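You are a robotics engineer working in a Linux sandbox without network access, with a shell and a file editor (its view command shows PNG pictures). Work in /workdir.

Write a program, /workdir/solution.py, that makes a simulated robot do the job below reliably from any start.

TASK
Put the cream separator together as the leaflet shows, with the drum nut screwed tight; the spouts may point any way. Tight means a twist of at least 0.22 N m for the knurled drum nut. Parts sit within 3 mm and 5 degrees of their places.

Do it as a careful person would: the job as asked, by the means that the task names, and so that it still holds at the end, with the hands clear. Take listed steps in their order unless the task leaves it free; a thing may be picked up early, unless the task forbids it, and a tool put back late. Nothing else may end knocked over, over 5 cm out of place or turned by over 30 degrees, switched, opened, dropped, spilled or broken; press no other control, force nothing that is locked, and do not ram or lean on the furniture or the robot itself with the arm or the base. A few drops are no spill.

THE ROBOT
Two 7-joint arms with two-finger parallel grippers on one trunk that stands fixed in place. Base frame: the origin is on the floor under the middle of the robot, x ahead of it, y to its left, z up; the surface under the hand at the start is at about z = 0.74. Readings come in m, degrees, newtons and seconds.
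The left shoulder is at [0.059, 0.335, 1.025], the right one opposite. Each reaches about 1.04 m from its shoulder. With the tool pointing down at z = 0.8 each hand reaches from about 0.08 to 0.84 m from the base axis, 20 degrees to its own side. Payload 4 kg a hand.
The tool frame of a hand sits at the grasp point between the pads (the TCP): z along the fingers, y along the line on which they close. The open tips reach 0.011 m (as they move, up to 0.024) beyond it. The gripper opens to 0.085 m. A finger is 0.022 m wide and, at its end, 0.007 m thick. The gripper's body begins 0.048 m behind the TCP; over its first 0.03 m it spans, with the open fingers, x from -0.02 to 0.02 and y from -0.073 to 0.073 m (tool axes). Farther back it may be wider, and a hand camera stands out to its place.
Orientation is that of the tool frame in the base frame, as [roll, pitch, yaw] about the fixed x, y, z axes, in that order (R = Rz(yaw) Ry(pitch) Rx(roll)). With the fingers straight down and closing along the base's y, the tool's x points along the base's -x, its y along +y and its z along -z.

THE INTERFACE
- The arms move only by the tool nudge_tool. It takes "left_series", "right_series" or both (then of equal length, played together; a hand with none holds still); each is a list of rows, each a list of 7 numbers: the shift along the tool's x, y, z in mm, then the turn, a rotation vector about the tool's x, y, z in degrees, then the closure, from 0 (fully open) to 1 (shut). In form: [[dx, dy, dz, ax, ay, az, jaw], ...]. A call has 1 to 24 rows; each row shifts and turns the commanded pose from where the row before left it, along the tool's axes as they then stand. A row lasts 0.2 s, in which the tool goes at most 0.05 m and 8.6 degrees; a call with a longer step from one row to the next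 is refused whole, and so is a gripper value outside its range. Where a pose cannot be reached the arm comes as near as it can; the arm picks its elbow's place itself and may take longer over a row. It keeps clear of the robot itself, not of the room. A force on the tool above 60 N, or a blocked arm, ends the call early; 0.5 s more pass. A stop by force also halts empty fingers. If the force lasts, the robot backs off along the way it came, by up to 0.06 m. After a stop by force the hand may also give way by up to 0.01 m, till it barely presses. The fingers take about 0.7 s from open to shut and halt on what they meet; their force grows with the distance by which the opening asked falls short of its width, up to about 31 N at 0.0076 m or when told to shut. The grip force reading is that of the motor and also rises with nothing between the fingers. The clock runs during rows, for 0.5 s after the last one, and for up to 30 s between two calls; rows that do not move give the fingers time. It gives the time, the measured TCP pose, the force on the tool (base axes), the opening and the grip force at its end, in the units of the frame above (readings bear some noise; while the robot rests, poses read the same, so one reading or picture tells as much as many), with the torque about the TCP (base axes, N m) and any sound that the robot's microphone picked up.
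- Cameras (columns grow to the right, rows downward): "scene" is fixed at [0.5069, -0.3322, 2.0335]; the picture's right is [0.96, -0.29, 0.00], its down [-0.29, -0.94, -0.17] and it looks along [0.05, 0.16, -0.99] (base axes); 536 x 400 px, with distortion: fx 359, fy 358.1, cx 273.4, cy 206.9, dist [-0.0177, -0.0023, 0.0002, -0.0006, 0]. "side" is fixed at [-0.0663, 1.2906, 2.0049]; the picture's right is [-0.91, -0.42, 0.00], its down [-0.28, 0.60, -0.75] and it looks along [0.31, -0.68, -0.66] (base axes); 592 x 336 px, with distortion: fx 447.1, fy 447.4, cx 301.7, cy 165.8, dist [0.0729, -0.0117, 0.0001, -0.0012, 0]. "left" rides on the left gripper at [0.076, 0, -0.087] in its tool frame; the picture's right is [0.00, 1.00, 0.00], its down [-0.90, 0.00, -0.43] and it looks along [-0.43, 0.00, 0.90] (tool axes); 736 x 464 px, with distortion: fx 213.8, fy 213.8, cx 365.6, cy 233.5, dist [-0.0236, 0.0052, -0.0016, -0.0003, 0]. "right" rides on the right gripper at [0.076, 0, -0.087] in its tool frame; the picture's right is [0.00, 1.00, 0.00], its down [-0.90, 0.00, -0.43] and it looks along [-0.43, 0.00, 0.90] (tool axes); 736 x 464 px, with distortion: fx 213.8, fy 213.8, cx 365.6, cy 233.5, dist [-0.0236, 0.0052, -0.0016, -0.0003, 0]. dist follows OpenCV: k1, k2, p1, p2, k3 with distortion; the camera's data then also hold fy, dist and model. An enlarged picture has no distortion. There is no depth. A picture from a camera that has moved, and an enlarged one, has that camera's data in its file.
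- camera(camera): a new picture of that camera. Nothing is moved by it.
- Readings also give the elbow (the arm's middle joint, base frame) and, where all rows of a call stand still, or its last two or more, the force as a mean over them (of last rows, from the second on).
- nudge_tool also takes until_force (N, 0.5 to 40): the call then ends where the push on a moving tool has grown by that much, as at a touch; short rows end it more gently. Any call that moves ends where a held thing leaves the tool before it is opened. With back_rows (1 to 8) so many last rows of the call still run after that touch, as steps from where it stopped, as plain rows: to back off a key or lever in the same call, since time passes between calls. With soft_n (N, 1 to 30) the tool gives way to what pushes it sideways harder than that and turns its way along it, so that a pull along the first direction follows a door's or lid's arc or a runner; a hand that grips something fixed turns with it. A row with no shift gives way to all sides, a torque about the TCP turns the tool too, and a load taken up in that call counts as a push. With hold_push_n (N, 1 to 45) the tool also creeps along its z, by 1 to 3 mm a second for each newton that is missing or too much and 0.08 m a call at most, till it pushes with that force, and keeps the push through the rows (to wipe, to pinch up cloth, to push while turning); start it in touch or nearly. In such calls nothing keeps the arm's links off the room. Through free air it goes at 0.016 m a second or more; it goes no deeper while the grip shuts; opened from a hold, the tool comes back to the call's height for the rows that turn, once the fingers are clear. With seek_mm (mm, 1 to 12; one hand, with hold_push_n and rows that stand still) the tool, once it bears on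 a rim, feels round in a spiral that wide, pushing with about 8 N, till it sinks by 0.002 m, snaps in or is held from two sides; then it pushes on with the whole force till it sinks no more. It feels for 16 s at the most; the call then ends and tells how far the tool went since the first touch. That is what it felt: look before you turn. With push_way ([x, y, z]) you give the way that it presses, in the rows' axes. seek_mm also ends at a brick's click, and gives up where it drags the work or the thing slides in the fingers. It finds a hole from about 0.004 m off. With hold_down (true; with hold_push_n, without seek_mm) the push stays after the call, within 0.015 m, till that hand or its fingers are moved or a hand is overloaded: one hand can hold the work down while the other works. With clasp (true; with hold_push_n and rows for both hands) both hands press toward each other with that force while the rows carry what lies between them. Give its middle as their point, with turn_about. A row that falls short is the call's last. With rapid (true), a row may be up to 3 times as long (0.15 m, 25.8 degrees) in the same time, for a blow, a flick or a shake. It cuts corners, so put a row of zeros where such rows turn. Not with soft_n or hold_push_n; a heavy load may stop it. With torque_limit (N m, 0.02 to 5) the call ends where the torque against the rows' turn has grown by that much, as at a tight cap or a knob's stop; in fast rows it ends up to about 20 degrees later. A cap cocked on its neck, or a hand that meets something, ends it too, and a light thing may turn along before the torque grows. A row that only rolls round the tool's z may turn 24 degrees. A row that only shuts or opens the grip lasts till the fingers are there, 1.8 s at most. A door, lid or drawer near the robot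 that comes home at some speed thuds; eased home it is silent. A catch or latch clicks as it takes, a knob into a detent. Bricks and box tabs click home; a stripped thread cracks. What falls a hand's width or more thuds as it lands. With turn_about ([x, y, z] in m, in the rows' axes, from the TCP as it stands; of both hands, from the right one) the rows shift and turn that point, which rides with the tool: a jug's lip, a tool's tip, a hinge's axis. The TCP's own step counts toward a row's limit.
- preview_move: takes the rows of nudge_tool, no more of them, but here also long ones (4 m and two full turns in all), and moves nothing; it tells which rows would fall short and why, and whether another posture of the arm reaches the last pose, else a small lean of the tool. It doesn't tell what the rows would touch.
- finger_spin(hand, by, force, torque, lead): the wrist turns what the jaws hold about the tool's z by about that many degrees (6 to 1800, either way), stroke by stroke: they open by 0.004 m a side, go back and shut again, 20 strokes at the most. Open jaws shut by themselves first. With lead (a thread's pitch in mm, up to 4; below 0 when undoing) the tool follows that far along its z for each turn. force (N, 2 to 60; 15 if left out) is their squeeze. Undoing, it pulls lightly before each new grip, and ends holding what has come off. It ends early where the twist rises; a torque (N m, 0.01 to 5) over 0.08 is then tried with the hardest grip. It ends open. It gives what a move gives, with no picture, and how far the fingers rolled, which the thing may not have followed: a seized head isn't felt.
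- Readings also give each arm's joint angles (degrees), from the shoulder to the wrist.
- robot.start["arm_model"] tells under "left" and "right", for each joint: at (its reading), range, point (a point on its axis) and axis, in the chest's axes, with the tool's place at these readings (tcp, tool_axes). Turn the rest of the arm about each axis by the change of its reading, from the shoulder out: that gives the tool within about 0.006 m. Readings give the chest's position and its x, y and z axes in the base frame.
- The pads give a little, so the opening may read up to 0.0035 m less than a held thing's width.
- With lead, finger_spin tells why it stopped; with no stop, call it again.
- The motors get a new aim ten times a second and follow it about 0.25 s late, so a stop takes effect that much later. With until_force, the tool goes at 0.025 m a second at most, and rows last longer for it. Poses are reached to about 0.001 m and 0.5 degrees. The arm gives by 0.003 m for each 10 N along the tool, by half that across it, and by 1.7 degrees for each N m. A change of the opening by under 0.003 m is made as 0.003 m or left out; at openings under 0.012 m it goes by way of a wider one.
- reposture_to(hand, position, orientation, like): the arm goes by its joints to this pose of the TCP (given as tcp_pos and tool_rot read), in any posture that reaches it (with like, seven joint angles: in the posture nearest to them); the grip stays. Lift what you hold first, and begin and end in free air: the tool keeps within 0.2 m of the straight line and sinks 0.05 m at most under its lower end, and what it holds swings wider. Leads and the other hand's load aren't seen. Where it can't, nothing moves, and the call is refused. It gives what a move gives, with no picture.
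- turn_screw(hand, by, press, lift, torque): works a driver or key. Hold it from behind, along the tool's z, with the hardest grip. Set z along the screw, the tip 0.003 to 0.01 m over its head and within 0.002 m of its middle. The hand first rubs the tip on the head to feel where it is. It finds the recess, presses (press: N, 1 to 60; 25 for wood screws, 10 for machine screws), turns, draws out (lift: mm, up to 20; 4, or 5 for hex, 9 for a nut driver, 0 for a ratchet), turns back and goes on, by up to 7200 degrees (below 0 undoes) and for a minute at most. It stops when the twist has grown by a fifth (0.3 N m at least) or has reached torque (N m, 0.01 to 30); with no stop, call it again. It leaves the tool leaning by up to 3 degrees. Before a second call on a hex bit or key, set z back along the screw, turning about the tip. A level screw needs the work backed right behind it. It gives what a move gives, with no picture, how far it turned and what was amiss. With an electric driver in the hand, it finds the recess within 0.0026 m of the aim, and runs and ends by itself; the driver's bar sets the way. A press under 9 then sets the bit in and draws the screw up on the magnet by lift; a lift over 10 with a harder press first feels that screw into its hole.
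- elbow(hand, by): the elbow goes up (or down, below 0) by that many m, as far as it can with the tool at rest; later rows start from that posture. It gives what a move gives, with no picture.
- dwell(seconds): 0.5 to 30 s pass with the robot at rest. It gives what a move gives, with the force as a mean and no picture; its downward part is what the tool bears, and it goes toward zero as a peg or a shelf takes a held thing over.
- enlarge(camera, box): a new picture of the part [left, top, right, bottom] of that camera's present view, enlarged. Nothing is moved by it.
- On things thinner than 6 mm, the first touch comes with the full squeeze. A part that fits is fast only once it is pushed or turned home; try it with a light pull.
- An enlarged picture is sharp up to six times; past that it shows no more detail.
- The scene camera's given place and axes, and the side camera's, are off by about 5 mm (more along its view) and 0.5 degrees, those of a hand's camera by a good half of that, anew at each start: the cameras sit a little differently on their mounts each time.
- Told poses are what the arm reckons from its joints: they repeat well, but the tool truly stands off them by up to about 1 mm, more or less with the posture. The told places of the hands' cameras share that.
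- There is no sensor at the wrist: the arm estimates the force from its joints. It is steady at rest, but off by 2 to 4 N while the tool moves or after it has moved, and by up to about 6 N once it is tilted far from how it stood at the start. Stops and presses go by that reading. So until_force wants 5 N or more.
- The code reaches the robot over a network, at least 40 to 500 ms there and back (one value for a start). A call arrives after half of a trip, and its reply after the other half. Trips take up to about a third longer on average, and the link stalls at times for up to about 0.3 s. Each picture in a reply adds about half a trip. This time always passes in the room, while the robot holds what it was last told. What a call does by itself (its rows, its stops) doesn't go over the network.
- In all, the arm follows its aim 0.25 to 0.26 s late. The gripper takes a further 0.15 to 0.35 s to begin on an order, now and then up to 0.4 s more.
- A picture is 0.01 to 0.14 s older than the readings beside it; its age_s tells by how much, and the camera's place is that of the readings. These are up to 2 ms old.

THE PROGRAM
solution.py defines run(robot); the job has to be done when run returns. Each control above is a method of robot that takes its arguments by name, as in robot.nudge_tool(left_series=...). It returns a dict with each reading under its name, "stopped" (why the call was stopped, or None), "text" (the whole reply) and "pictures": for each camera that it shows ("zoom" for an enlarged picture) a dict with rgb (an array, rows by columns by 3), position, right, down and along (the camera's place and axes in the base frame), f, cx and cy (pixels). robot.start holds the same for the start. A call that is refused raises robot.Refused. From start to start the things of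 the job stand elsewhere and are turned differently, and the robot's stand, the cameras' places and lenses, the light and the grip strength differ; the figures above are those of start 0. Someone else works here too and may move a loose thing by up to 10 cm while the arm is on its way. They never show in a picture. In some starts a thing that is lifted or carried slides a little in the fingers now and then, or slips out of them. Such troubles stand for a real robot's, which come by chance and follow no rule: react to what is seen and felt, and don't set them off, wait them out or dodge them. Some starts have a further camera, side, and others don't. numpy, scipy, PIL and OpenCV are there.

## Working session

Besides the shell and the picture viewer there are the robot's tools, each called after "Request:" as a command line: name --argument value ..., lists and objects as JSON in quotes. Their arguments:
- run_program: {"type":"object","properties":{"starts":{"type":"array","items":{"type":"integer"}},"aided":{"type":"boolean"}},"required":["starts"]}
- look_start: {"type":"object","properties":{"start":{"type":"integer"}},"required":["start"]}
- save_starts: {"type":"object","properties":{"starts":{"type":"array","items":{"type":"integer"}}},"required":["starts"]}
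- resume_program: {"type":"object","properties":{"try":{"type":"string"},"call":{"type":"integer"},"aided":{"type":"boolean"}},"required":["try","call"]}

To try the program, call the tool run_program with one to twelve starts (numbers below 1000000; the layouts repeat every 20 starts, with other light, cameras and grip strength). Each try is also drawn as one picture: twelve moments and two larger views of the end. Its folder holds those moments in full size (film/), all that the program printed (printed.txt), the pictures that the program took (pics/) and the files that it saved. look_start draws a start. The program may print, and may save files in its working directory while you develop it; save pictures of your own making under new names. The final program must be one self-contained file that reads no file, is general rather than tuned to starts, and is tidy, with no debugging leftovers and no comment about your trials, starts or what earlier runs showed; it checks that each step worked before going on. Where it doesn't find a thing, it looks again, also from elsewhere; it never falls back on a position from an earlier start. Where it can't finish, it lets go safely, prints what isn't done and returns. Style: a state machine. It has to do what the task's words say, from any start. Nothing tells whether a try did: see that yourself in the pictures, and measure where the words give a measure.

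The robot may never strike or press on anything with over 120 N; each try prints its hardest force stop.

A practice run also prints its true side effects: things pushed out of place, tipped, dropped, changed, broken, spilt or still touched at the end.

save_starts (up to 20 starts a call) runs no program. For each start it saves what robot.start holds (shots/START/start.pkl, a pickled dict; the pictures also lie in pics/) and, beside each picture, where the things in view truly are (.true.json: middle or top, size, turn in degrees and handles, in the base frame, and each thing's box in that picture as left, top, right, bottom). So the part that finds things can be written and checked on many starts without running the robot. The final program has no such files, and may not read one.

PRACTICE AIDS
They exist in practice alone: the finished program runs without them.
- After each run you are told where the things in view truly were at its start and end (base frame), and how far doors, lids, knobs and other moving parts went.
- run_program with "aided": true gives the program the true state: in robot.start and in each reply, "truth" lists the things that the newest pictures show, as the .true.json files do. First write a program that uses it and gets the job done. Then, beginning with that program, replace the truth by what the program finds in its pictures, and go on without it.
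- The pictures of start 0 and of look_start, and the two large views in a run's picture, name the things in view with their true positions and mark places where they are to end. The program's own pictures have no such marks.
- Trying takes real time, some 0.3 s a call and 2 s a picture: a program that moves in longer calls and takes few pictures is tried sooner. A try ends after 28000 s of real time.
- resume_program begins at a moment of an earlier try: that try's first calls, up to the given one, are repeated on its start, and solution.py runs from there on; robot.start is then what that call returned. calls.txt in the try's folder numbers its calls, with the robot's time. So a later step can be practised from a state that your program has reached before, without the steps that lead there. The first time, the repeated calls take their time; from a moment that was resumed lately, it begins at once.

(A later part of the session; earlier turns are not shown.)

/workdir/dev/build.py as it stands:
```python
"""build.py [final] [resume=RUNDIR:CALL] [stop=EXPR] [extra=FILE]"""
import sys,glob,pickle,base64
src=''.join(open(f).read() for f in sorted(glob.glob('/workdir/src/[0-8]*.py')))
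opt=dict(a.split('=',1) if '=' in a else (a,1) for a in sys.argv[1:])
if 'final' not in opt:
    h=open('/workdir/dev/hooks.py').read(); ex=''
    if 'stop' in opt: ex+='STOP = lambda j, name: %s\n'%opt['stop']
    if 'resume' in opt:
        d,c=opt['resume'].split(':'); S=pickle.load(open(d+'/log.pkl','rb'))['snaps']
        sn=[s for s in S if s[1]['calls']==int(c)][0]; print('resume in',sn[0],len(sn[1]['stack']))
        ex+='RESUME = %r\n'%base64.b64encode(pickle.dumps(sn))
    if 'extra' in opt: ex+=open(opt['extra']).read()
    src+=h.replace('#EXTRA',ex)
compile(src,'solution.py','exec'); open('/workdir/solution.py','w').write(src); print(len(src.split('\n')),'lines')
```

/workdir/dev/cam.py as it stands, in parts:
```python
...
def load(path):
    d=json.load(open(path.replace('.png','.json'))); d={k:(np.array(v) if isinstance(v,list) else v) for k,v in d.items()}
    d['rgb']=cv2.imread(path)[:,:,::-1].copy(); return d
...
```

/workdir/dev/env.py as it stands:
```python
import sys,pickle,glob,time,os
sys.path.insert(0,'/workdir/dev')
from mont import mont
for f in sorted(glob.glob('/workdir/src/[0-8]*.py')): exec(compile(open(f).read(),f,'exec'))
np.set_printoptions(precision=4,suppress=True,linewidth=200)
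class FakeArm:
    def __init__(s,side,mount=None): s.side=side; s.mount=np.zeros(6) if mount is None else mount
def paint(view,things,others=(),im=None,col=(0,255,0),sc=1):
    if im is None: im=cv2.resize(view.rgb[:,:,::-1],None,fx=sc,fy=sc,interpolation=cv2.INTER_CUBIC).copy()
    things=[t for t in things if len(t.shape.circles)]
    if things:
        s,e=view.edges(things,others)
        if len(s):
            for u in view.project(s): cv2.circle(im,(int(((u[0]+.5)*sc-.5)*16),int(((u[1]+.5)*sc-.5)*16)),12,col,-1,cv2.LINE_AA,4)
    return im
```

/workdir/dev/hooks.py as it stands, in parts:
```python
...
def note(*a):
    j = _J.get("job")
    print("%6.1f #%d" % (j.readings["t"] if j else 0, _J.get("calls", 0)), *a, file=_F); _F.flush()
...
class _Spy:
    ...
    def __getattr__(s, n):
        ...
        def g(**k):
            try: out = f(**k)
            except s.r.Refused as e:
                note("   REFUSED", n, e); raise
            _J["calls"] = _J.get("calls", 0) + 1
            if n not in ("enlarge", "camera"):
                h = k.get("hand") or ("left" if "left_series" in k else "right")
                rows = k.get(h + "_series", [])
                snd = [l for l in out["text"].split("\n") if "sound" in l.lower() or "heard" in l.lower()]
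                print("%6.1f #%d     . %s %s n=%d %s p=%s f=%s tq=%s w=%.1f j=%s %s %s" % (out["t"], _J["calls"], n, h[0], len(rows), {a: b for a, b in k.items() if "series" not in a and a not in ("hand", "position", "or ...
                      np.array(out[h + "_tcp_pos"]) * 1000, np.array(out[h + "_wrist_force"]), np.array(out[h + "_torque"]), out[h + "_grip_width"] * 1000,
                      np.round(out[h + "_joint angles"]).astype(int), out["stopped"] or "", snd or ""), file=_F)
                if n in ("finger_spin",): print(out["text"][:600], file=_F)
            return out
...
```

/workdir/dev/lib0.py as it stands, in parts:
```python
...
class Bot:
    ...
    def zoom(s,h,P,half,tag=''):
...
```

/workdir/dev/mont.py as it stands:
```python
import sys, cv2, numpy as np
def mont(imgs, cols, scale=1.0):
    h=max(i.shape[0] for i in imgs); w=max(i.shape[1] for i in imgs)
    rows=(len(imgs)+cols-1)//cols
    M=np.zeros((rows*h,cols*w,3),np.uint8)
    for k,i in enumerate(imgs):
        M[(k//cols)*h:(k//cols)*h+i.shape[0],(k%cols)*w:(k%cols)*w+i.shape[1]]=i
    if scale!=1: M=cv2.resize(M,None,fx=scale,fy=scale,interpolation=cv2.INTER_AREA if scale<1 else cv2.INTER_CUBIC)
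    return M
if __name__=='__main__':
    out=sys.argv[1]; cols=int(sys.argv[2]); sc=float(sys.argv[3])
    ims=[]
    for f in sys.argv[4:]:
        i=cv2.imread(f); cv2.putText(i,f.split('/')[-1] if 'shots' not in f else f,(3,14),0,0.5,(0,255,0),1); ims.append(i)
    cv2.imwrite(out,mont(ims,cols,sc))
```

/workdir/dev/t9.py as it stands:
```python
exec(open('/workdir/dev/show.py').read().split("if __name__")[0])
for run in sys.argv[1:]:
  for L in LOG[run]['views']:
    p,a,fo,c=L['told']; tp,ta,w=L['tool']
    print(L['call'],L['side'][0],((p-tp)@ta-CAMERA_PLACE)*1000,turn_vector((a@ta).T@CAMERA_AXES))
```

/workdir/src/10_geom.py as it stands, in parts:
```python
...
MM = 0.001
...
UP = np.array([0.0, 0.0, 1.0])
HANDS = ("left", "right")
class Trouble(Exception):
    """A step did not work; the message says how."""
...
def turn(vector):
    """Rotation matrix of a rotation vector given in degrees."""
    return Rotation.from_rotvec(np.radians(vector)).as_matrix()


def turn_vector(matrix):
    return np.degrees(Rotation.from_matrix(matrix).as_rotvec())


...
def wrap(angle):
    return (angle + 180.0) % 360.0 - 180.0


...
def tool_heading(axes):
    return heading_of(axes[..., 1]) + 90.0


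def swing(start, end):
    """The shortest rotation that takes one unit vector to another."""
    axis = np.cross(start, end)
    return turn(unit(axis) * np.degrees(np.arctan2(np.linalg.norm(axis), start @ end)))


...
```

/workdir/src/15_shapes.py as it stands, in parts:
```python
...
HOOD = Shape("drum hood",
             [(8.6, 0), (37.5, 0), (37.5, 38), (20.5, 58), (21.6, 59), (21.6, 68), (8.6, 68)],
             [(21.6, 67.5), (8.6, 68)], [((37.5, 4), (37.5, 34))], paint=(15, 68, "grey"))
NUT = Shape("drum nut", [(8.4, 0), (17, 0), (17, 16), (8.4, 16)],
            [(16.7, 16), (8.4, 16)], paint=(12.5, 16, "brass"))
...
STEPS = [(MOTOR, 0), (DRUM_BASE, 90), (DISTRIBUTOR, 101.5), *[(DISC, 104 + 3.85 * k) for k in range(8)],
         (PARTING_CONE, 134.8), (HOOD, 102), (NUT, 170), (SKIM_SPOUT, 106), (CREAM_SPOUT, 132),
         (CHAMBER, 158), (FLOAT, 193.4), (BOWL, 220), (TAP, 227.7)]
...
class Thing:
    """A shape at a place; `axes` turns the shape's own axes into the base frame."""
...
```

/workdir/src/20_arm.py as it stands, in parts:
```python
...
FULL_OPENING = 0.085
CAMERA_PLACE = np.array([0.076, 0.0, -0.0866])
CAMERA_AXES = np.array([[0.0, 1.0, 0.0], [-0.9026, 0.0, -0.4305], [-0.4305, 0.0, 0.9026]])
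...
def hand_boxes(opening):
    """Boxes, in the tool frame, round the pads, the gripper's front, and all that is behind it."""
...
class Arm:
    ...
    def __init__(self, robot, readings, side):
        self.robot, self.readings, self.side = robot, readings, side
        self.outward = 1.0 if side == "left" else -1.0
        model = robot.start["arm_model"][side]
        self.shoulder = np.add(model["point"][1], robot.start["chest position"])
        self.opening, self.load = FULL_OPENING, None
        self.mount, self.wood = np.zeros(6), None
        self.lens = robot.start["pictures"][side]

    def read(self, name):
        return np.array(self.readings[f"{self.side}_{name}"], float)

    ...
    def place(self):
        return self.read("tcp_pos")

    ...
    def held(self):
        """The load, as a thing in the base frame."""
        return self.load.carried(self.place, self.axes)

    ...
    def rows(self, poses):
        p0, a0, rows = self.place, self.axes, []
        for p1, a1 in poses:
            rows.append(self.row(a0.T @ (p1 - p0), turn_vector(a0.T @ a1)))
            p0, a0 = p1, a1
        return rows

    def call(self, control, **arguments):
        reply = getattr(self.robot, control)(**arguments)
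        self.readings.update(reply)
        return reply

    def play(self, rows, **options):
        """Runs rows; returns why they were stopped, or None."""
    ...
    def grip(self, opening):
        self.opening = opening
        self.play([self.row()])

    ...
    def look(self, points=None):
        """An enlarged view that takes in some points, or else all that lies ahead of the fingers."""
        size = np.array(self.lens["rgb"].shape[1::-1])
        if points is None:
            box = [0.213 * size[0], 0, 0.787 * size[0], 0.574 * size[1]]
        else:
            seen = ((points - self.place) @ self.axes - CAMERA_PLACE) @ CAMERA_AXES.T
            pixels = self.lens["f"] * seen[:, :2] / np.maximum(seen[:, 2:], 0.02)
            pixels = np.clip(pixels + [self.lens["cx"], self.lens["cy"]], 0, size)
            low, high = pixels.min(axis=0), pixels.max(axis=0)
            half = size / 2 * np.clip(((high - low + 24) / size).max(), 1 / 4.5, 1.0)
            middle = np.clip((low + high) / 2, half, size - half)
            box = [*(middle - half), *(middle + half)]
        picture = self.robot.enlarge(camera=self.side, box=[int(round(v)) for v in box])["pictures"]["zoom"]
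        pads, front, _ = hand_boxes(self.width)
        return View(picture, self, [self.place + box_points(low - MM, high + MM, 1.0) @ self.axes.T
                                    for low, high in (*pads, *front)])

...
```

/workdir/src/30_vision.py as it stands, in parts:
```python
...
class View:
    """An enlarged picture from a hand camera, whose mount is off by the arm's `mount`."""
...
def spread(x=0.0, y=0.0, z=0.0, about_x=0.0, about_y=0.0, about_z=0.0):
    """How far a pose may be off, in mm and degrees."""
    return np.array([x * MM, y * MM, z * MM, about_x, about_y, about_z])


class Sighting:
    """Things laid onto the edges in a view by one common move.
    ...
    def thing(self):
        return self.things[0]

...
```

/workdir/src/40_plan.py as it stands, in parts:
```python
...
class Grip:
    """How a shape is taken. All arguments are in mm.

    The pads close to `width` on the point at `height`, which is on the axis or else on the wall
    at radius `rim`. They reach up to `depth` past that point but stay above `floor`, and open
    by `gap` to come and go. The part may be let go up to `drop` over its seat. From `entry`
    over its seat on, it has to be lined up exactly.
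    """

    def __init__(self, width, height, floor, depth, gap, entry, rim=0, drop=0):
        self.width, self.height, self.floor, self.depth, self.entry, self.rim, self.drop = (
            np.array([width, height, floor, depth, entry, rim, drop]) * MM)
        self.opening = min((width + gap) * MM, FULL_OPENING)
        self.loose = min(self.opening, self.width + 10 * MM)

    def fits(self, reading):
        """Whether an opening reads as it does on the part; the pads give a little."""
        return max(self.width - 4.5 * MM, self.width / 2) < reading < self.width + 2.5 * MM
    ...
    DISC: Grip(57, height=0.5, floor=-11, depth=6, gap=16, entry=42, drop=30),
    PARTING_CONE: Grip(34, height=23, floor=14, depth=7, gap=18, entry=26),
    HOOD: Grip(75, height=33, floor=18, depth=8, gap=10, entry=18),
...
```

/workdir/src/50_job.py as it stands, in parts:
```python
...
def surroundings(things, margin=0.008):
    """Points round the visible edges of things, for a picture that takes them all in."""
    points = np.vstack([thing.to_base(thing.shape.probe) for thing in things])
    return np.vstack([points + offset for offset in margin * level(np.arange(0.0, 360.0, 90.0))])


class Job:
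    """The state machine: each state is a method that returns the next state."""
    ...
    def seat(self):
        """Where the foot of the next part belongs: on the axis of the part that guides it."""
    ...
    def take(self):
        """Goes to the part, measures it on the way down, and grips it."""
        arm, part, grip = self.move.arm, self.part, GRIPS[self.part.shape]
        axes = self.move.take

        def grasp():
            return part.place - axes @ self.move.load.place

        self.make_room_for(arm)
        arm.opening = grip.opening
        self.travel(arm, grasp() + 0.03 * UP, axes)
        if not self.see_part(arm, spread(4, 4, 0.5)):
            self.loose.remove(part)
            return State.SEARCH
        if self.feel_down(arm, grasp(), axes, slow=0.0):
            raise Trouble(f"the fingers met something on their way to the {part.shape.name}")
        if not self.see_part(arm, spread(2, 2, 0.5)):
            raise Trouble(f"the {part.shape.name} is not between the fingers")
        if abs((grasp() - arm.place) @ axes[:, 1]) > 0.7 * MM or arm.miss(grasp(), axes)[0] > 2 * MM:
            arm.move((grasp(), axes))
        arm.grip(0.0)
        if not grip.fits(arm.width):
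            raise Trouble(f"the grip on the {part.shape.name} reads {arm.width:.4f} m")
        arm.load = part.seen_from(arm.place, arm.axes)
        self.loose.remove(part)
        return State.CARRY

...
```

View /workdir/dev/o.png

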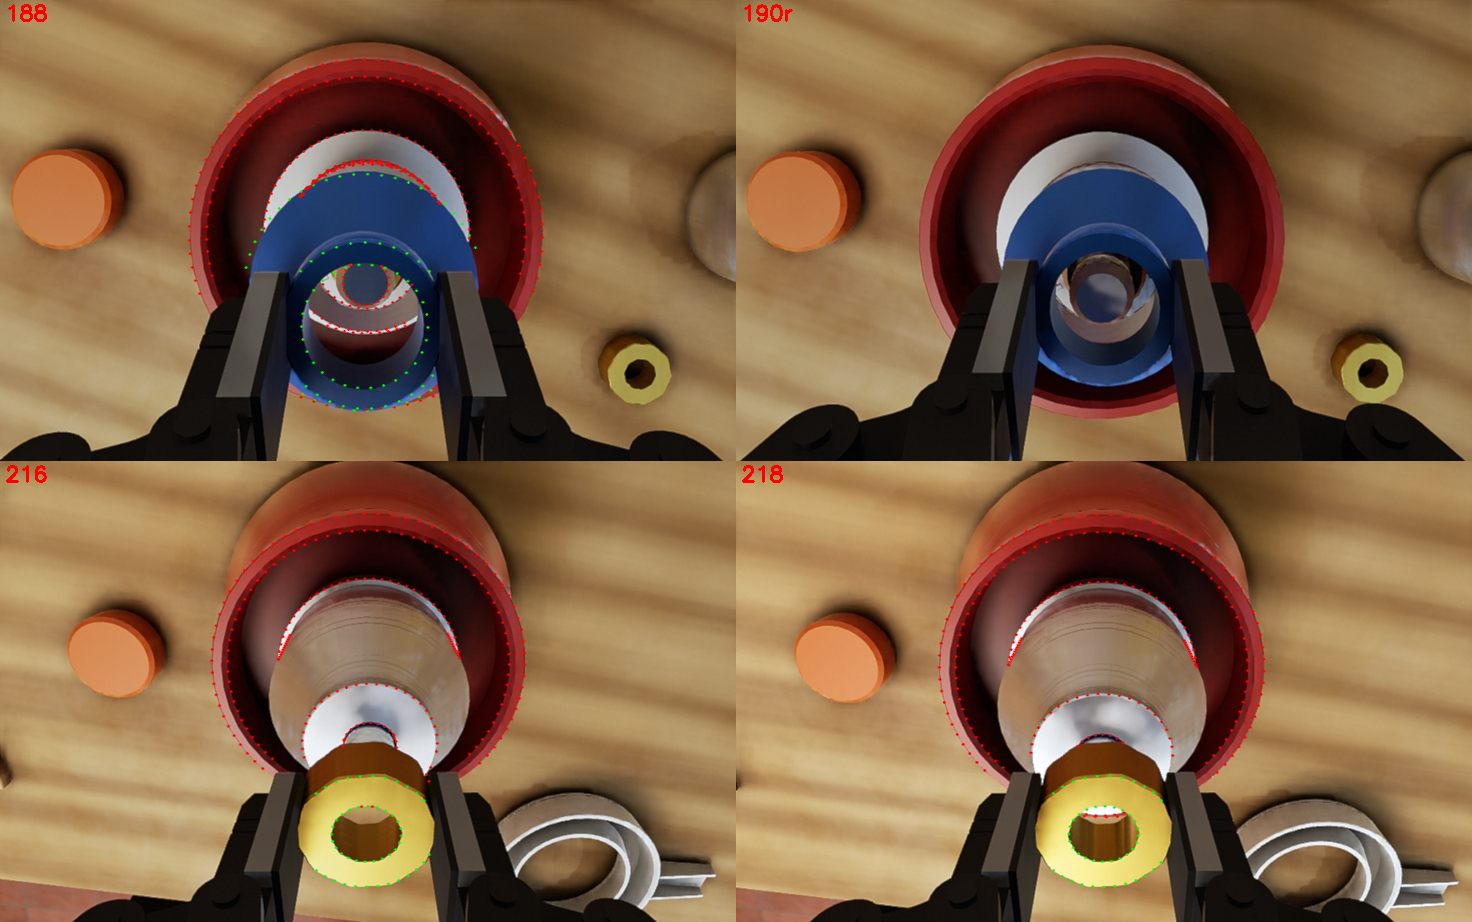

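```bash
cd /workdir && cat > dev/t10.py <<'EOF'
exec(open('/workdir/dev/env.py').read())
for h in HANDS:
    R=[]
    for n in range(20):
        s=pickle.load(open(f'shots/{n}/start.pkl','rb')); p=s['pictures'][h]
        ta=Rotation.from_euler('xyz',s[h+'_tool_rot'],degrees=True).as_matrix(); a=np.array([p[k] for k in ('right','down','along')])
        R.append([*((np.array(p['position'])-s[h+'_tcp_pos'])@ta*1000),*turn_vector((a@ta).T@CAMERA_AXES)])
    R=np.array(R); print(h,R.mean(0),R.std(0))
print(p['position'],p['right'],s[h+'_tcp_pos'],s[h+'_tool_rot'],p.keys(),s.keys())
EOF
python3 dev/t10.py; cat runs/013_start10/pics/$(ls runs/013_start10/pics | grep json | tail -1)
```

```text
left [ 76.3379  -0.0215 -86.6918   0.0013   0.005   -0.0003] [0.246  0.2826 0.1637 0.0473 0.0563 0.0674]
right [ 76.2967   0.3018 -86.8033   0.0043   0.0107   0.0031] [0.6451 0.7008 0.1295 0.0576 0.052  0.0548]
[ 0.3656 -0.1293  1.1761] [-0.001   1.      0.0005] [0.441, -0.1291, 1.0892] [180.0, 0.0, -179.9] dict_keys(['position', 'right', 'down', 'along', 'f', 'cx', 'cy', 'fy', 'dist', 'model', 'age_s', 'rgb']) dict_keys(['stopped', 'text', 't', 'left_tcp_pos', 'left_tool_rot', 'left_wrist_force', 'left_torque', 'left_grip_width', 'left_grasp_force', 'left_joint angles', 'left_elbow', 'right_tcp_pos', 'right_tool_rot', 'right_wrist_force', 'right_torque', 'right_grip_width', 'right_grasp_force', 'right_joint angles', 'right_elbow', 'chest position', 'chest axes', 'pictures', 'arm_model'])
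{"position": [0.7041, -0.1932, 1.0406], "right": [0.1724, -0.985, 0.0049], "down": [-0.8902, -0.1537, 0.429], "along": [-0.4218, -0.0783, -0.9033], "f": 495.1, "cx": 372.6, "cy": 247.1, "age_s": 0.043}
```

```bash
cd /workdir && cat > dev/t10.py <<'EOF'
exec(open('/workdir/dev/env.py').read())
for n in range(20):
    s=pickle.load(open(f'shots/{n}/start.pkl','rb')); o=[]
    for h in HANDS:
        p=s['pictures'][h]
        ta=Rotation.from_euler('xyz',s[h+'_tool_rot'],degrees=True).as_matrix(); a=np.array([p[k] for k in ('right','down','along')])
        o+=[*((np.array(p['position'])-s[h+'_tcp_pos'])@ta*1000)]
    print(n,np.round(o,1), s['right_tcp_pos'], s['arm_model']['right']['tcp'], s['chest position'])
EOF
python3 dev/t10.py; python3 dev/t9.py runs/010_start10 | cut -c1-36 | tr '\n' ' '
```

```text
0 [ 76.6  -0.3 -86.5  77.   -0.9 -86.7] [0.4914, -0.2324, 1.0667] [0.4912, -0.2326, 0.0419] [0.0001, -0.0, 1.0248]
1 [ 76.3  -0.3 -86.7  77.2  -0.2 -86.8] [0.5325, -0.1106, 1.0267] [0.5324, -0.1107, 0.0019] [-0.0, 0.0002, 1.0248]
2 [ 76.7  -0.4 -86.8  77.2  -0.2 -86.7] [0.4833, -0.2491, 1.0641] [0.4831, -0.2491, 0.0391] [-0.0001, -0.0001, 1.0247]
3 [ 76.6  -0.3 -86.6  76.5  -0.8 -86.7] [0.3953, -0.2347, 1.1197] [0.3952, -0.2348, 0.0948] [0.0, 0.0001, 1.025]
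4 [ 76.1  -0.5 -86.4  75.6  -0.4 -86.9] [0.5123, -0.4456, 1.057] [0.5122, -0.4457, 0.0323] [0.0, -0.0, 1.0247]
5 [ 76.8  -0.  -86.4  75.5   0.4 -87. ] [0.5027, -0.3778, 1.0813] [0.5025, -0.3779, 0.0566] [-0.0, 0.0, 1.0247]
6 [ 76.1   0.2 -86.8  76.2   1.  -86.5] [0.4999, -0.2137, 1.0533] [0.4998, -0.2136, 0.0283] [-0.0002, -0.0001, 1.0248]
7 [ 76.2   0.2 -86.7  76.1   1.  -86.8] [0.4803, -0.4034, 1.0594] [0.4803, -0.4034, 0.0346] [-0.0, 0.0001, 1.0248]
8 [ 76.5  -0.3 -86.7  77.2  -0.1 -86.8] [0.4009, -0.2257, 1.1023] [0.4007, -0.2258, 0.0774] [-0.0, 0.0001, 1.0248]
9 [ 76.    0.3 -86.8  75.7   0.8 -86.9] [0.4907, -0.2349, 1.0609] [0.4908, -0.2351, 0.0362] [0.0, 0.0001, 1.0248]
10 [ 76.6   0.1 -86.7  77.2   0.1 -86.8] [0.4482, -0.3073, 1.0714] [0.4481, -0.3077, 0.0467] [0.0, -0.0001, 1.0248]
11 [ 76.3   0.4 -86.9  76.8   1.2 -86.8] [0.4145, -0.1998, 1.0994] [0.4143, -0.1998, 0.0748] [-0.0, 0.0, 1.0248]
12 [ 76.    0.2 -87.   75.2   0.2 -87. ] [0.4227, -0.3418, 1.098] [0.4226, -0.342, 0.0733] [0.0001, 0.0001, 1.0246]
13 [ 76.3   0.  -86.7  76.    1.2 -86.8] [0.486, -0.2426, 1.0474] [0.486, -0.2428, 0.0226] [-0.0001, -0.0, 1.0245]
14 [ 76.1   0.1 -86.5  76.5   0.7 -86.6] [0.4375, -0.3228, 1.0991] [0.4372, -0.323, 0.0743] [-0.0, 0.0001, 1.0249]
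15 [ 75.9  -0.1 -86.6  75.5   0.9 -86.9] [0.4385, -0.322, 1.0948] [0.4382, -0.3223, 0.0701] [-0.0001, 0.0, 1.0249]
16 [ 76.4   0.3 -86.9  76.3   0.8 -86.6] [0.466, -0.2799, 1.0249] [0.4658, -0.2802, 0.0001] [-0.0001, -0.0001, 1.0248]
17 [ 76.3   0.4 -86.6  76.2   1.3 -86.8] [0.4157, -0.1969, 1.1106] [0.4158, -0.1967, 0.0859] [-0.0001, -0.0001, 1.0247]
18 [ 76.5  -0.4 -86.5  76.2  -0.8 -86.8] [0.4203, -0.187, 1.0882] [0.4202, -0.187, 0.0634] [0.0, 0.0002, 1.0245]
19 [ 76.3  -0.2 -86.9  75.4  -0.1 -86.9] [0.441, -0.1291, 1.0892] [0.4409, -0.1293, 0.0644] [0.0001, 0.0, 1.0247]
89 r [-0.3913 -1.1779 -0.1938] [-0.0 91 r [-0.0779 -0.8044 -0.5435] [-0.0 96 r [ 0.0688 -0.8134 -0.1043] [-0.0 98 r [ 0.021  -0.5117 -0.4464] [0.00 102 r [-0.0131 -0.8653 -0.5637] [0.0 104 r [ 0.2704 -0.8945 -0.4965] [-0. 106 r [-0.1077 -0.3272 -0.0671] [0.0 111 r [-0.1076 -1.0605  0.0644] [-0. 113 r [-0.1655 -0.7053 -0.1327] [ 0. 117 r [ 0.2433 -0.8315  0.3643] [ 0. 119 r [-0.358  -0.9793  0.1301] [0.0 121 r [-0.0845 -0.5942 -0.1965] [0.0 125 r [-0.2132 -0.6105 -0.6418] [-0. 127 r [ 0.2234 -0.6852 -0.4977] [-0. 131 r [ 0.4617 -0.5872 -0.2163] [ 0. 133 r [ 0.1244 -1.1768 -0.1985] [0.0 135 r [-0.027  -0.9593  0.0656] [0.0 141 r [-0.5482 -0.1271  0.2533] [0.0 143 r [ 0.0414 -1.078  -0.6189] [-0. 147 r [ 0.6129 -1.2296 -0.5215] [ 0. 149 r [-0.13    0.0209 -0.4754] [ 0. 151 r [ 0.1491 -0.9669 -0.3072] [0.0 157 r [ 0.1212 -0.8794 -0.0648] [-0. 159 r [ 0.0765 -0.7537 -0.2844] [-0. 163 r [-0.1923 -0.871  -0.5677] [0.0 165 r [ 0.3394 -0.982  -1.0248] [ 0. 167 r [ 0.6584 -0.7807 -0.3406] [0.0 173 r [ 0.2479 -0.7424 -0.3481] [ 0. 175 r [ 0.2355 -0.9958 -0.1127] [-0. 179 r [ 0.3693 -0.9725 -0.0388] [ 0. 181 r [-0.1209 -0.508  -0.442 ] [-0. 183 r [-0.0012 -0.6277 -0.3997] [0.0 
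```

```bash
cd /workdir && python3 - <<'EOF'
s=open('/workdir/src/20_arm.py').read()
s=s.replace("CAMERA_PLACE = np.array([0.076, 0.0, -0.0866])","CAMERA_PLACE = np.array([0.0763, 0.0, -0.0867])")
s=s.replace("self.mount, self.wood = np.zeros(6), None","self.mount, self.offset, self.wood = np.zeros(6), np.zeros(3), None")
s=s.replace('''        return self.read("tcp_pos")''','''        return self.read("tcp_pos") + self.offset''')
s=s.replace('''        pads, front, _ = hand_boxes(self.width)
        return View(''','''        # The picture's own pose is newer than the readings, and the one that sightings refer to.
        axes = np.array([picture[name] for name in ("right", "down", "along")]).T @ CAMERA_AXES
        self.readings[f"{self.side}_tool_rot"] = Rotation.from_matrix(axes).as_euler("xyz", degrees=True)
        self.offset += picture["position"] - self.axes @ CAMERA_PLACE - self.place
        pads, front, _ = hand_boxes(self.width)
        return View(''')
open('/workdir/src/20_arm.py','w').write(s)
s=open('/workdir/src/40_plan.py').read()
s=s.replace('''    over its seat on, it has to be lined up exactly.
    """

    def __init__(self, width, height, floor, depth, gap, entry, rim=0, drop=0):''','''    over its seat on, it has to be lined up exactly. A soft part is pressed in by `squeeze` only.
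    """

    def __init__(self, width, height, floor, depth, gap, entry, rim=0, drop=0, squeeze=99):''')
s=s.replace('''        self.loose = min(''','''        self.closed = max(width - squeeze, 0) * MM
        self.loose = min(''')
s=s.replace("gap=18, entry=26),","gap=18, entry=26, squeeze=2),")
open('/workdir/src/40_plan.py','w').write(s)
s=open('/workdir/src/50_job.py').read()
s=s.replace("arm.grip(0.0)","arm.grip(grip.closed)")
open('/workdir/src/50_job.py','w').write(s)
s=open('/workdir/src/15_shapes.py').read()
s=s.replace("(HOOD, 102), (NUT, 170)","(HOOD, 101.5), (NUT, 169.5)")
open('/workdir/src/15_shapes.py','w').write(s)
EOF
cat > solution.py <<'EOF'
import numpy as np
F=open("out.txt","w")
def show(n,r):
    print(n,r["t"],np.array(r["right_tcp_pos"])*1000,r["right_tool_rot"],r["right_wrist_force"],r["right_torque"],r["right_grip_width"],r["right_joint angles"][-1],r["stopped"],file=F)
def run(robot):
    for k in range(4):
        r=robot.nudge_tool(right_series=[[0,0,0,0,0,15,1]]*6,hold_push_n=5,torque_limit=0.5); show("turn",r)
        if k==0: print(r["text"],file=F)
        robot.enlarge(camera="right",box=[266,230,466,356])
        r=robot.nudge_tool(right_series=[[0,0,0,0,0,0,0.5]]); show("open",r)
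        r=robot.nudge_tool(right_series=[[0,0,0,0,0,-22.5,0.5]]*4); show("back",r)
        robot.enlarge(camera="right",box=[266,230,466,356])
        r=robot.nudge_tool(right_series=[[0,0,0,0,0,0,1]]); show("shut",r)
    for k in range(2):
        r=robot.finger_spin(hand="right",by=720,force=25,torque=0.35,lead=2); show("spin",r); print(r["text"][:700],file=F)
        robot.enlarge(camera="right",box=[266,230,466,356])
    F.close()
EOF
```

```text
(no output)
```

Request:
resume_program --try "013_start10" --call 219

```text
start 10: the program ran to its end; ended at 613 s after 28 calls; force stops 0; side effects: none; picture: runs/014_start10/film.png
truly, at the start (base frame, m): separator motor base middle [0.629, -0.207, 0.796], turned -95.0 degrees; drum base middle [0.445, -0.035, 0.787], turned -167.0 degrees; brass distributor middle [0.451, -0.217, 0.768], turned -155.0 degrees; cone disc middle [0.457, 0.245, 0.771], turned -79.0 degrees; cone disc middle [0.474, 0.158, 0.771], turned -79.0 degrees; cone disc middle [0.49, 0.072, 0.771], turned -79.0 degrees; cone disc middle [0.544, 0.261, 0.771], turned -79.0 degrees; cone disc middle [0.56, 0.174, 0.771], turned -79.0 degrees; cone disc middle [0.576, 0.088, 0.771], turned -79.0 degrees; cone disc middle [0.63, 0.277, 0.771], turned -79.0 degrees; cone disc middle [0.647, 0.191, 0.771], turned -79.0 degrees; blue parting cone middle [0.663, 0.104, 0.776], turned -79.0 degrees; drum hood middle [0.696, -0.409, 0.774], turned -69.0 degrees; white skim spout middle [0.462, -0.42, 0.756], turned 0.0 degrees; yellow cream spout middle [0.891, -0.319, 0.756], turned 157.0 degrees; float chamber middle [0.663, -0.639, 0.774], turned 65.0 degrees
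truly, at the end (base frame, m): separator motor base middle [0.629, -0.207, 0.796], turned -95.0 degrees; drum base middle [0.629, -0.207, 0.875], turned 171.0 degrees; brass distributor middle [0.63, -0.207, 0.869], turned -161.0 degrees; cone disc middle [0.629, -0.207, 0.879], turned -88.0 degrees; blue parting cone middle [0.63, -0.207, 0.888], turned -93.0 degrees; drum hood middle [0.63, -0.207, 0.875], turned -18.0 degrees; white skim spout middle [0.462, -0.42, 0.756], turned 0.0 degrees; yellow cream spout middle [0.891, -0.319, 0.756], turned 157.0 degrees; float chamber middle [0.663, -0.639, 0.774], turned 65.0 degrees; orange float middle [0.58, -0.056, 0.751], turned -28.0 degrees; milk hopper middle [0.929, -0.572, 0.79], turned -158.0 degrees; black tap key middle [0.714, 0.041, 0.75], turned -90.0 degrees; knurled drum nut middle [0.629, -0.207, 0.92], turned -93.0 degrees; tap key stand middle [0.725, 0.002, 0.753], turned -79.0 degrees; drying board middle [0.56, 0.175, 0.761], turned -79.0 degrees; leaflet middle [0.955, 0.094, 0.873], turned -83.0 degrees
```

```bash
cd /workdir && cat runs/014_start10/out.txt | cut -c1-600; python3 -c "
import cv2,glob,numpy as np
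fs=sorted(glob.glob('runs/014_start10/pics/*zoom.png'))[-10:]; ims=[cv2.resize(cv2.imread(f),None,fx=.5,fy=.5) for f in fs]; ims+=[ims[0]*0]*2
cv2.imwrite('dev/o.png',np.vstack([np.hstack(ims[i:i+4]) for i in (0,4,8)]))"
```

```text
turn 435.5 [ 629.3 -206.4  945.7] [179.9, -1.0, -79.8] [-0.9, -0.1, 4.1] [-0.12, 0.41, -0.03] 0.0325 -79.2 None
t: 435.5
left_tcp_pos: [0.3305, 0.4992, 1.1313]
left_tool_rot: [-179.5, 0.3, 29.9]
left_wrist_force: [-0.2, -0.3, -0.1]
left_torque: [-0.03, 0.02, -0.05]
left_grip_width: 0.0851
left_grasp_force: 0.0
left_joint angles: [-5.2, 0.1, 26.8, 90.7, 0.4, 89.4, 2.1]
left_elbow: [0.0631, 0.3359, 1.4459]
right_tcp_pos: [0.6293, -0.2064, 0.9457]
right_tool_rot: [179.9, -1.0, -79.8]
right_wrist_force: [-0.9, -0.1, 4.1]
right_torque: [-0.12, 0.41, -0.03]
right_grip_width: 0.0325
right_grasp_force: 29.6
right_joint angles: [27.0, 43.5, 30.3, 64.5, -19.9, 77.0, -79.2]
right_elbow: [0.323, -0.2029, 1.3281]
right joints allow a turn about the tool's z of: [110.0, -290.0]
chest position: [-0.0001, -0.0001, 1.0248]
chest axes: [[1.0, 0.0, 0.0001], [0.0, 1.0, 0.0], [-0.0001, 0.0, 1.0]]
open 437.7 [ 629.4 -206.3  945.7] [179.8, -0.9, -79.9] [0.5, -0.1, 1.1] [-0.02, 0.1, -0.08] 0.0428 -79.3 None
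back 439.8 [ 630.2 -206.8  943.9] [179.1, -0.2, 10.3] [0.2, 0.7, -0.2] [0.0, 0.29, 0.12] 0.0428 -20.4 None
shut 442.2 [ 629.9 -206.3  943.7] [179.2, -0.2, 10.3] [-0.2, 1.3, -0.1] [-0.06, 0.21, 0.13] 0.0339 -20.4 None
turn 445.3 [ 629.2 -206.9  943.1] [-179.7, -1.1, -79.9] [-0.2, 0.1, 3.9] [-0.03, 0.37, -0.11] 0.0339 -100.3 None
open 447.5 [ 629.2 -207.   942.9] [-179.8, -1.1, -79.9] [0.2, -0.1, -0.8] [-0.05, 0.17, -0.12] 0.0431 -100.3 None
back 449.5 [ 630.3 -207.2  940. ] [179.2, -0.4, 10.4] [0.0, 0.0, 0.3] [0.02, 0.14, 0.0] 0.0431 -33.9 None
shut 451.7 [ 629.9 -206.5  939.9] [179.1, -0.3, 10.2] [0.2, -0.2, -0.3] [0.05, 0.14, -0.03] 0.0325 -34.1 None
turn 454.8 [ 629.3 -206.7  939.4] [180.0, -1.1, -79.9] [-1.9, 0.1, 5.0] [-0.23, 0.33, -0.03] 0.0325 -115.5 None
open 457.0 [ 629.3 -206.8  939.3] [180.0, -1.1, -79.9] [-0.3, 0.7, -0.3] [-0.22, -0.01, -0.04] 0.0423 -115.5 None
back 459.2 [ 629.9 -206.8  936. ] [178.9, -0.5, 10.2] [1.1, 0.0, 0.1] [-0.21, 0.23, -0.16] 0.0423 -33.4 None
shut 461.5 [ 629.4 -206.6  935.9] [178.9, -0.5, 10.0] [0.5, 0.0, -0.2] [-0.16, 0.2, -0.11] 0.0339 -33.6 None
turn 465.3 [ 629.3 -206.3  935.3] [-179.8, -1.2, -79.9] [-0.5, 0.0, 4.7] [-0.23, 0.25, -0.05] 0.0336 -114.5 None
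open 467.5 [ 629.3 -206.4  935.2] [-179.8, -1.2, -80.0] [-0.3, 0.2, 0.0] [-0.16, 0.0, -0.09] 0.0428 -114.5 None
back 469.7 [ 629.6 -205.8  932.6] [179.1, -0.5, 10.3] [0.4, 0.9, -0.6] [-0.22, 0.12, 0.04] 0.0428 -35.2 None
shut 472.2 [ 629.6 -206.2  932.8] [179.4, -0.5, 10.1] [0.1, 0.7, 1.5] [-0.1, 0.06, 0.07] 0.0319 -35.3 None
spin 549.6 [ 628.7 -205.8  932.4] [179.0, -0.7, 11.8] [-0.4, 1.3, -0.9] [-0.26, 0.02, -0.08] 0.0484 -3.1 None
t: 549.6
left_tcp_pos: [0.3306, 0.4991, 1.1313]
left_tool_rot: [-179.5, 0.3, 29.9]
left_wrist_force: [1.1, -1.5, -1.4]
left_mean force: [1.06, -1.49, -1.31]
left_torque: [0.27, 0.1, 0.02]
left_grip_width: 0.0851
left_grasp_force: 0.1
left_joint angles: [-5.3, 0.1, 26.8, 90.7, 0.4, 89.4, 2.2]
left_elbow: [0.0631, 0.3359, 1.4459]
right_tcp_pos: [0.6287, -0.2058, 0.9324]
right_tool_rot: [179.0, -0.7, 11.8]
right_wrist_force: [-0.4, 1.3, -0.9]
right_mean force: [-0.27, 1.17, -0.85]
right_torque: [-0.26, 0.02, -0.08]
right_grip_width: 0.0484
right_grasp_force: 0.1
right_joint angles: [10.8, 41.8, -3.9, 66.4, 3.9, 71.3, -3.1]
right_elbow: [0.3361, -0.2831, 1.3388]
chest position: [0.0, -0.0001, 1.
spin 612.3 [ 628.8 -205.7  932.3] [-179.1, -0.2, -104.6] [-0.7, 0.8, -0.8] [-0.22, -0.09, -0.16] 0.0487 -106.0 None
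t: 612.3
left_tcp_pos: [0.3306, 0.4991, 1.1313]
left_tool_rot: [-179.5, 0.3, 29.9]
left_wrist_force: [1.4, -1.4, -1.4]
left_mean force: [1.44, -1.29, -1.49]
left_torque: [0.15, 0.02, -0.05]
left_grip_width: 0.0851
left_grasp_force: 0.0
left_joint angles: [-5.3, 0.1, 26.8, 90.7, 0.4, 89.4, 2.2]
left_elbow: [0.0631, 0.3359, 1.4459]
right_tcp_pos: [0.6288, -0.2057, 0.9323]
right_tool_rot: [-179.1, -0.2, -104.6]
right_wrist_force: [-0.7, 0.8, -0.8]
right_mean force: [-0.72, 0.95, -0.88]
right_torque: [-0.22, -0.09, -0.16]
right_grip_width: 0.0487
right_grasp_force: 0.3
right_joint angles: [24.4, 42.6, 24.0, 67.1, -16.3, 72.7, -106.0]
right_elbow: [0.324, -0.217, 1.333]
chest position: [0.0, -0.0
```

View /workdir/dev/o.png

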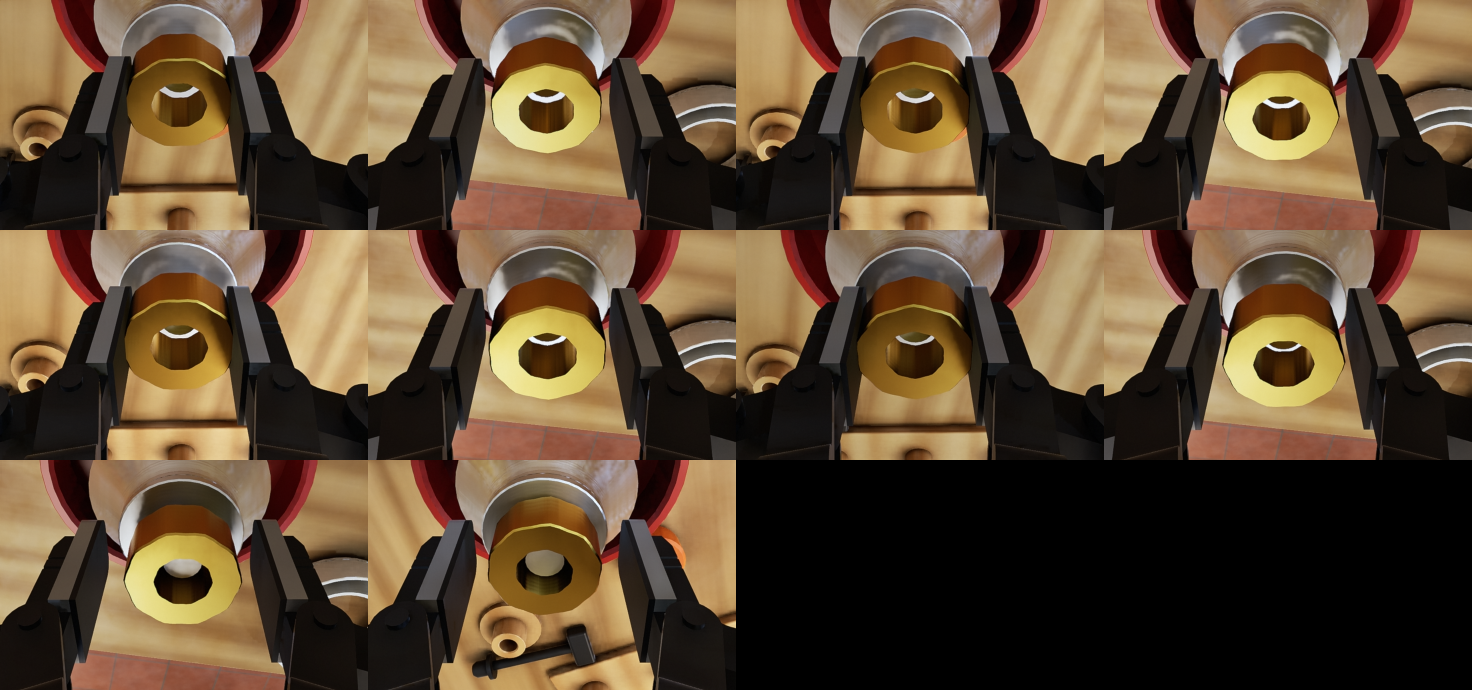

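```bash
cd /workdir && cat > dev/x_screw.py <<'EOF'
def _screw(self, arm):
    centre = self.seat(); up0 = arm.axes.T @ UP
    h0 = tool_heading(arm.axes); offset = arm.axes.T @ (arm.place - arm.held.place)
    base = turn(-h0 * UP) @ swing(arm.held.axes[:, 2], UP) @ arm.axes
    z = arm.held.place[2]
    def pose(h, z):
        a = turn((h0 + h) * UP) @ base
        return np.array([*centre[:2], z]) + a @ offset, a
    def arc(ha, hb, za, zb, step):
        n = int(np.ceil(abs(hb - ha) / step))
        return [pose(ha + (hb - ha) * k / n, za + (zb - za) * k / n) for k in range(1, n + 1)]
    h = 0; arm.load = None
    for k in range(22):
        st = arm.play(arm.rows(arc(h, -60, z - 0.001 * (k == 0), z - 0.002 * (h + 60) / 360 - 0.001 * (k == 0), 8)), torque_limit=0.35)
        turned = wrap(tool_heading(arm.axes) - h0)
        r = arm.call("dwell", seconds=0.5); note("rest torque", r[arm.side + "_torque"], r[arm.side + "_wrist_force"], "turned to", turned)
        arm.grip(0.044)
        view = arm.look(surroundings([Thing(NUT, [*centre[:2], z])], 0.012))
        s = Sighting(view, [Thing(NUT, [*centre[:2], z])], self.stack, spread(1, 1, 2))
        z = s.thing.place[2]; note("NUT", k, (s.thing.place - centre) * 1000, st)
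        if st: 
            _J["stops"] = _J.get("stops", 0) + 1
            if _J["stops"] > 1: break
        arm.play(arm.rows(arc(turned, 60, z, z, 8))); h = 60
        arm.grip(0.0)
    raise Trouble("end")
Job.screw = _screw
EOF
sed -i 's/^            if n not in ("enlarge", "camera"):/            if n not in ("enlarge", "camera", "dwell"):/; s/print(out\["text"\]\[:600\], file=_F)/print(out["text"][-500:], file=_F)/' dev/hooks.py
python3 dev/build.py resume=runs/013_start10:215 extra=dev/x_screw.py
```

```text
resume in FIT 13
1445 lines
```

Request:
resume_program --try "013_start10" --call 215

```text
start 10: the program ran to its end; ended at 689 s after 122 calls; force stops 0; side effects: none; picture: runs/015_start10/film.png
truly, at the start (base frame, m): separator motor base middle [0.629, -0.207, 0.796], turned -95.0 degrees; drum base middle [0.445, -0.035, 0.787], turned -167.0 degrees; brass distributor middle [0.451, -0.217, 0.768], turned -155.0 degrees; cone disc middle [0.457, 0.245, 0.771], turned -79.0 degrees; cone disc middle [0.474, 0.158, 0.771], turned -79.0 degrees; cone disc middle [0.49, 0.072, 0.771], turned -79.0 degrees; cone disc middle [0.544, 0.261, 0.771], turned -79.0 degrees; cone disc middle [0.56, 0.174, 0.771], turned -79.0 degrees; cone disc middle [0.576, 0.088, 0.771], turned -79.0 degrees; cone disc middle [0.63, 0.277, 0.771], turned -79.0 degrees; cone disc middle [0.647, 0.191, 0.771], turned -79.0 degrees; blue parting cone middle [0.663, 0.104, 0.776], turned -79.0 degrees; drum hood middle [0.696, -0.409, 0.774], turned -69.0 degrees; white skim spout middle [0.462, -0.42, 0.756], turned 0.0 degrees; yellow cream spout middle [0.891, -0.319, 0.756], turned 157.0 degrees; float chamber middle [0.663,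 -0.639, 0.774], turned 65.0 degrees
truly, at the end (base frame, m): separator motor base middle [0.629, -0.207, 0.796], turned -95.0 degrees; drum base middle [0.629, -0.207, 0.875], turned 177.0 degrees; brass distributor middle [0.63, -0.207, 0.869], turned -156.0 degrees; cone disc middle [0.63, -0.207, 0.879], turned -83.0 degrees; blue parting cone middle [0.63, -0.207, 0.888], turned -87.0 degrees; drum hood middle [0.63, -0.207, 0.875], turned -70.0 degrees; white skim spout middle [0.462, -0.42, 0.756], turned 0.0 degrees; yellow cream spout middle [0.891, -0.319, 0.756], turned 157.0 degrees; float chamber middle [0.663, -0.639, 0.774], turned 65.0 degrees; orange float middle [0.58, -0.056, 0.751], turned -28.0 degrees; milk hopper middle [0.929, -0.572, 0.79], turned -158.0 degrees; black tap key middle [0.714, 0.041, 0.75], turned -90.0 degrees; knurled drum nut middle [0.629, -0.207, 0.917], turned 142.0 degrees; tap key stand middle [0.725, 0.002, 0.753], turned -79.0 degrees; drying board middle [0.56, 0.175, 0.761], turned -79.0 degrees
stack 13
```

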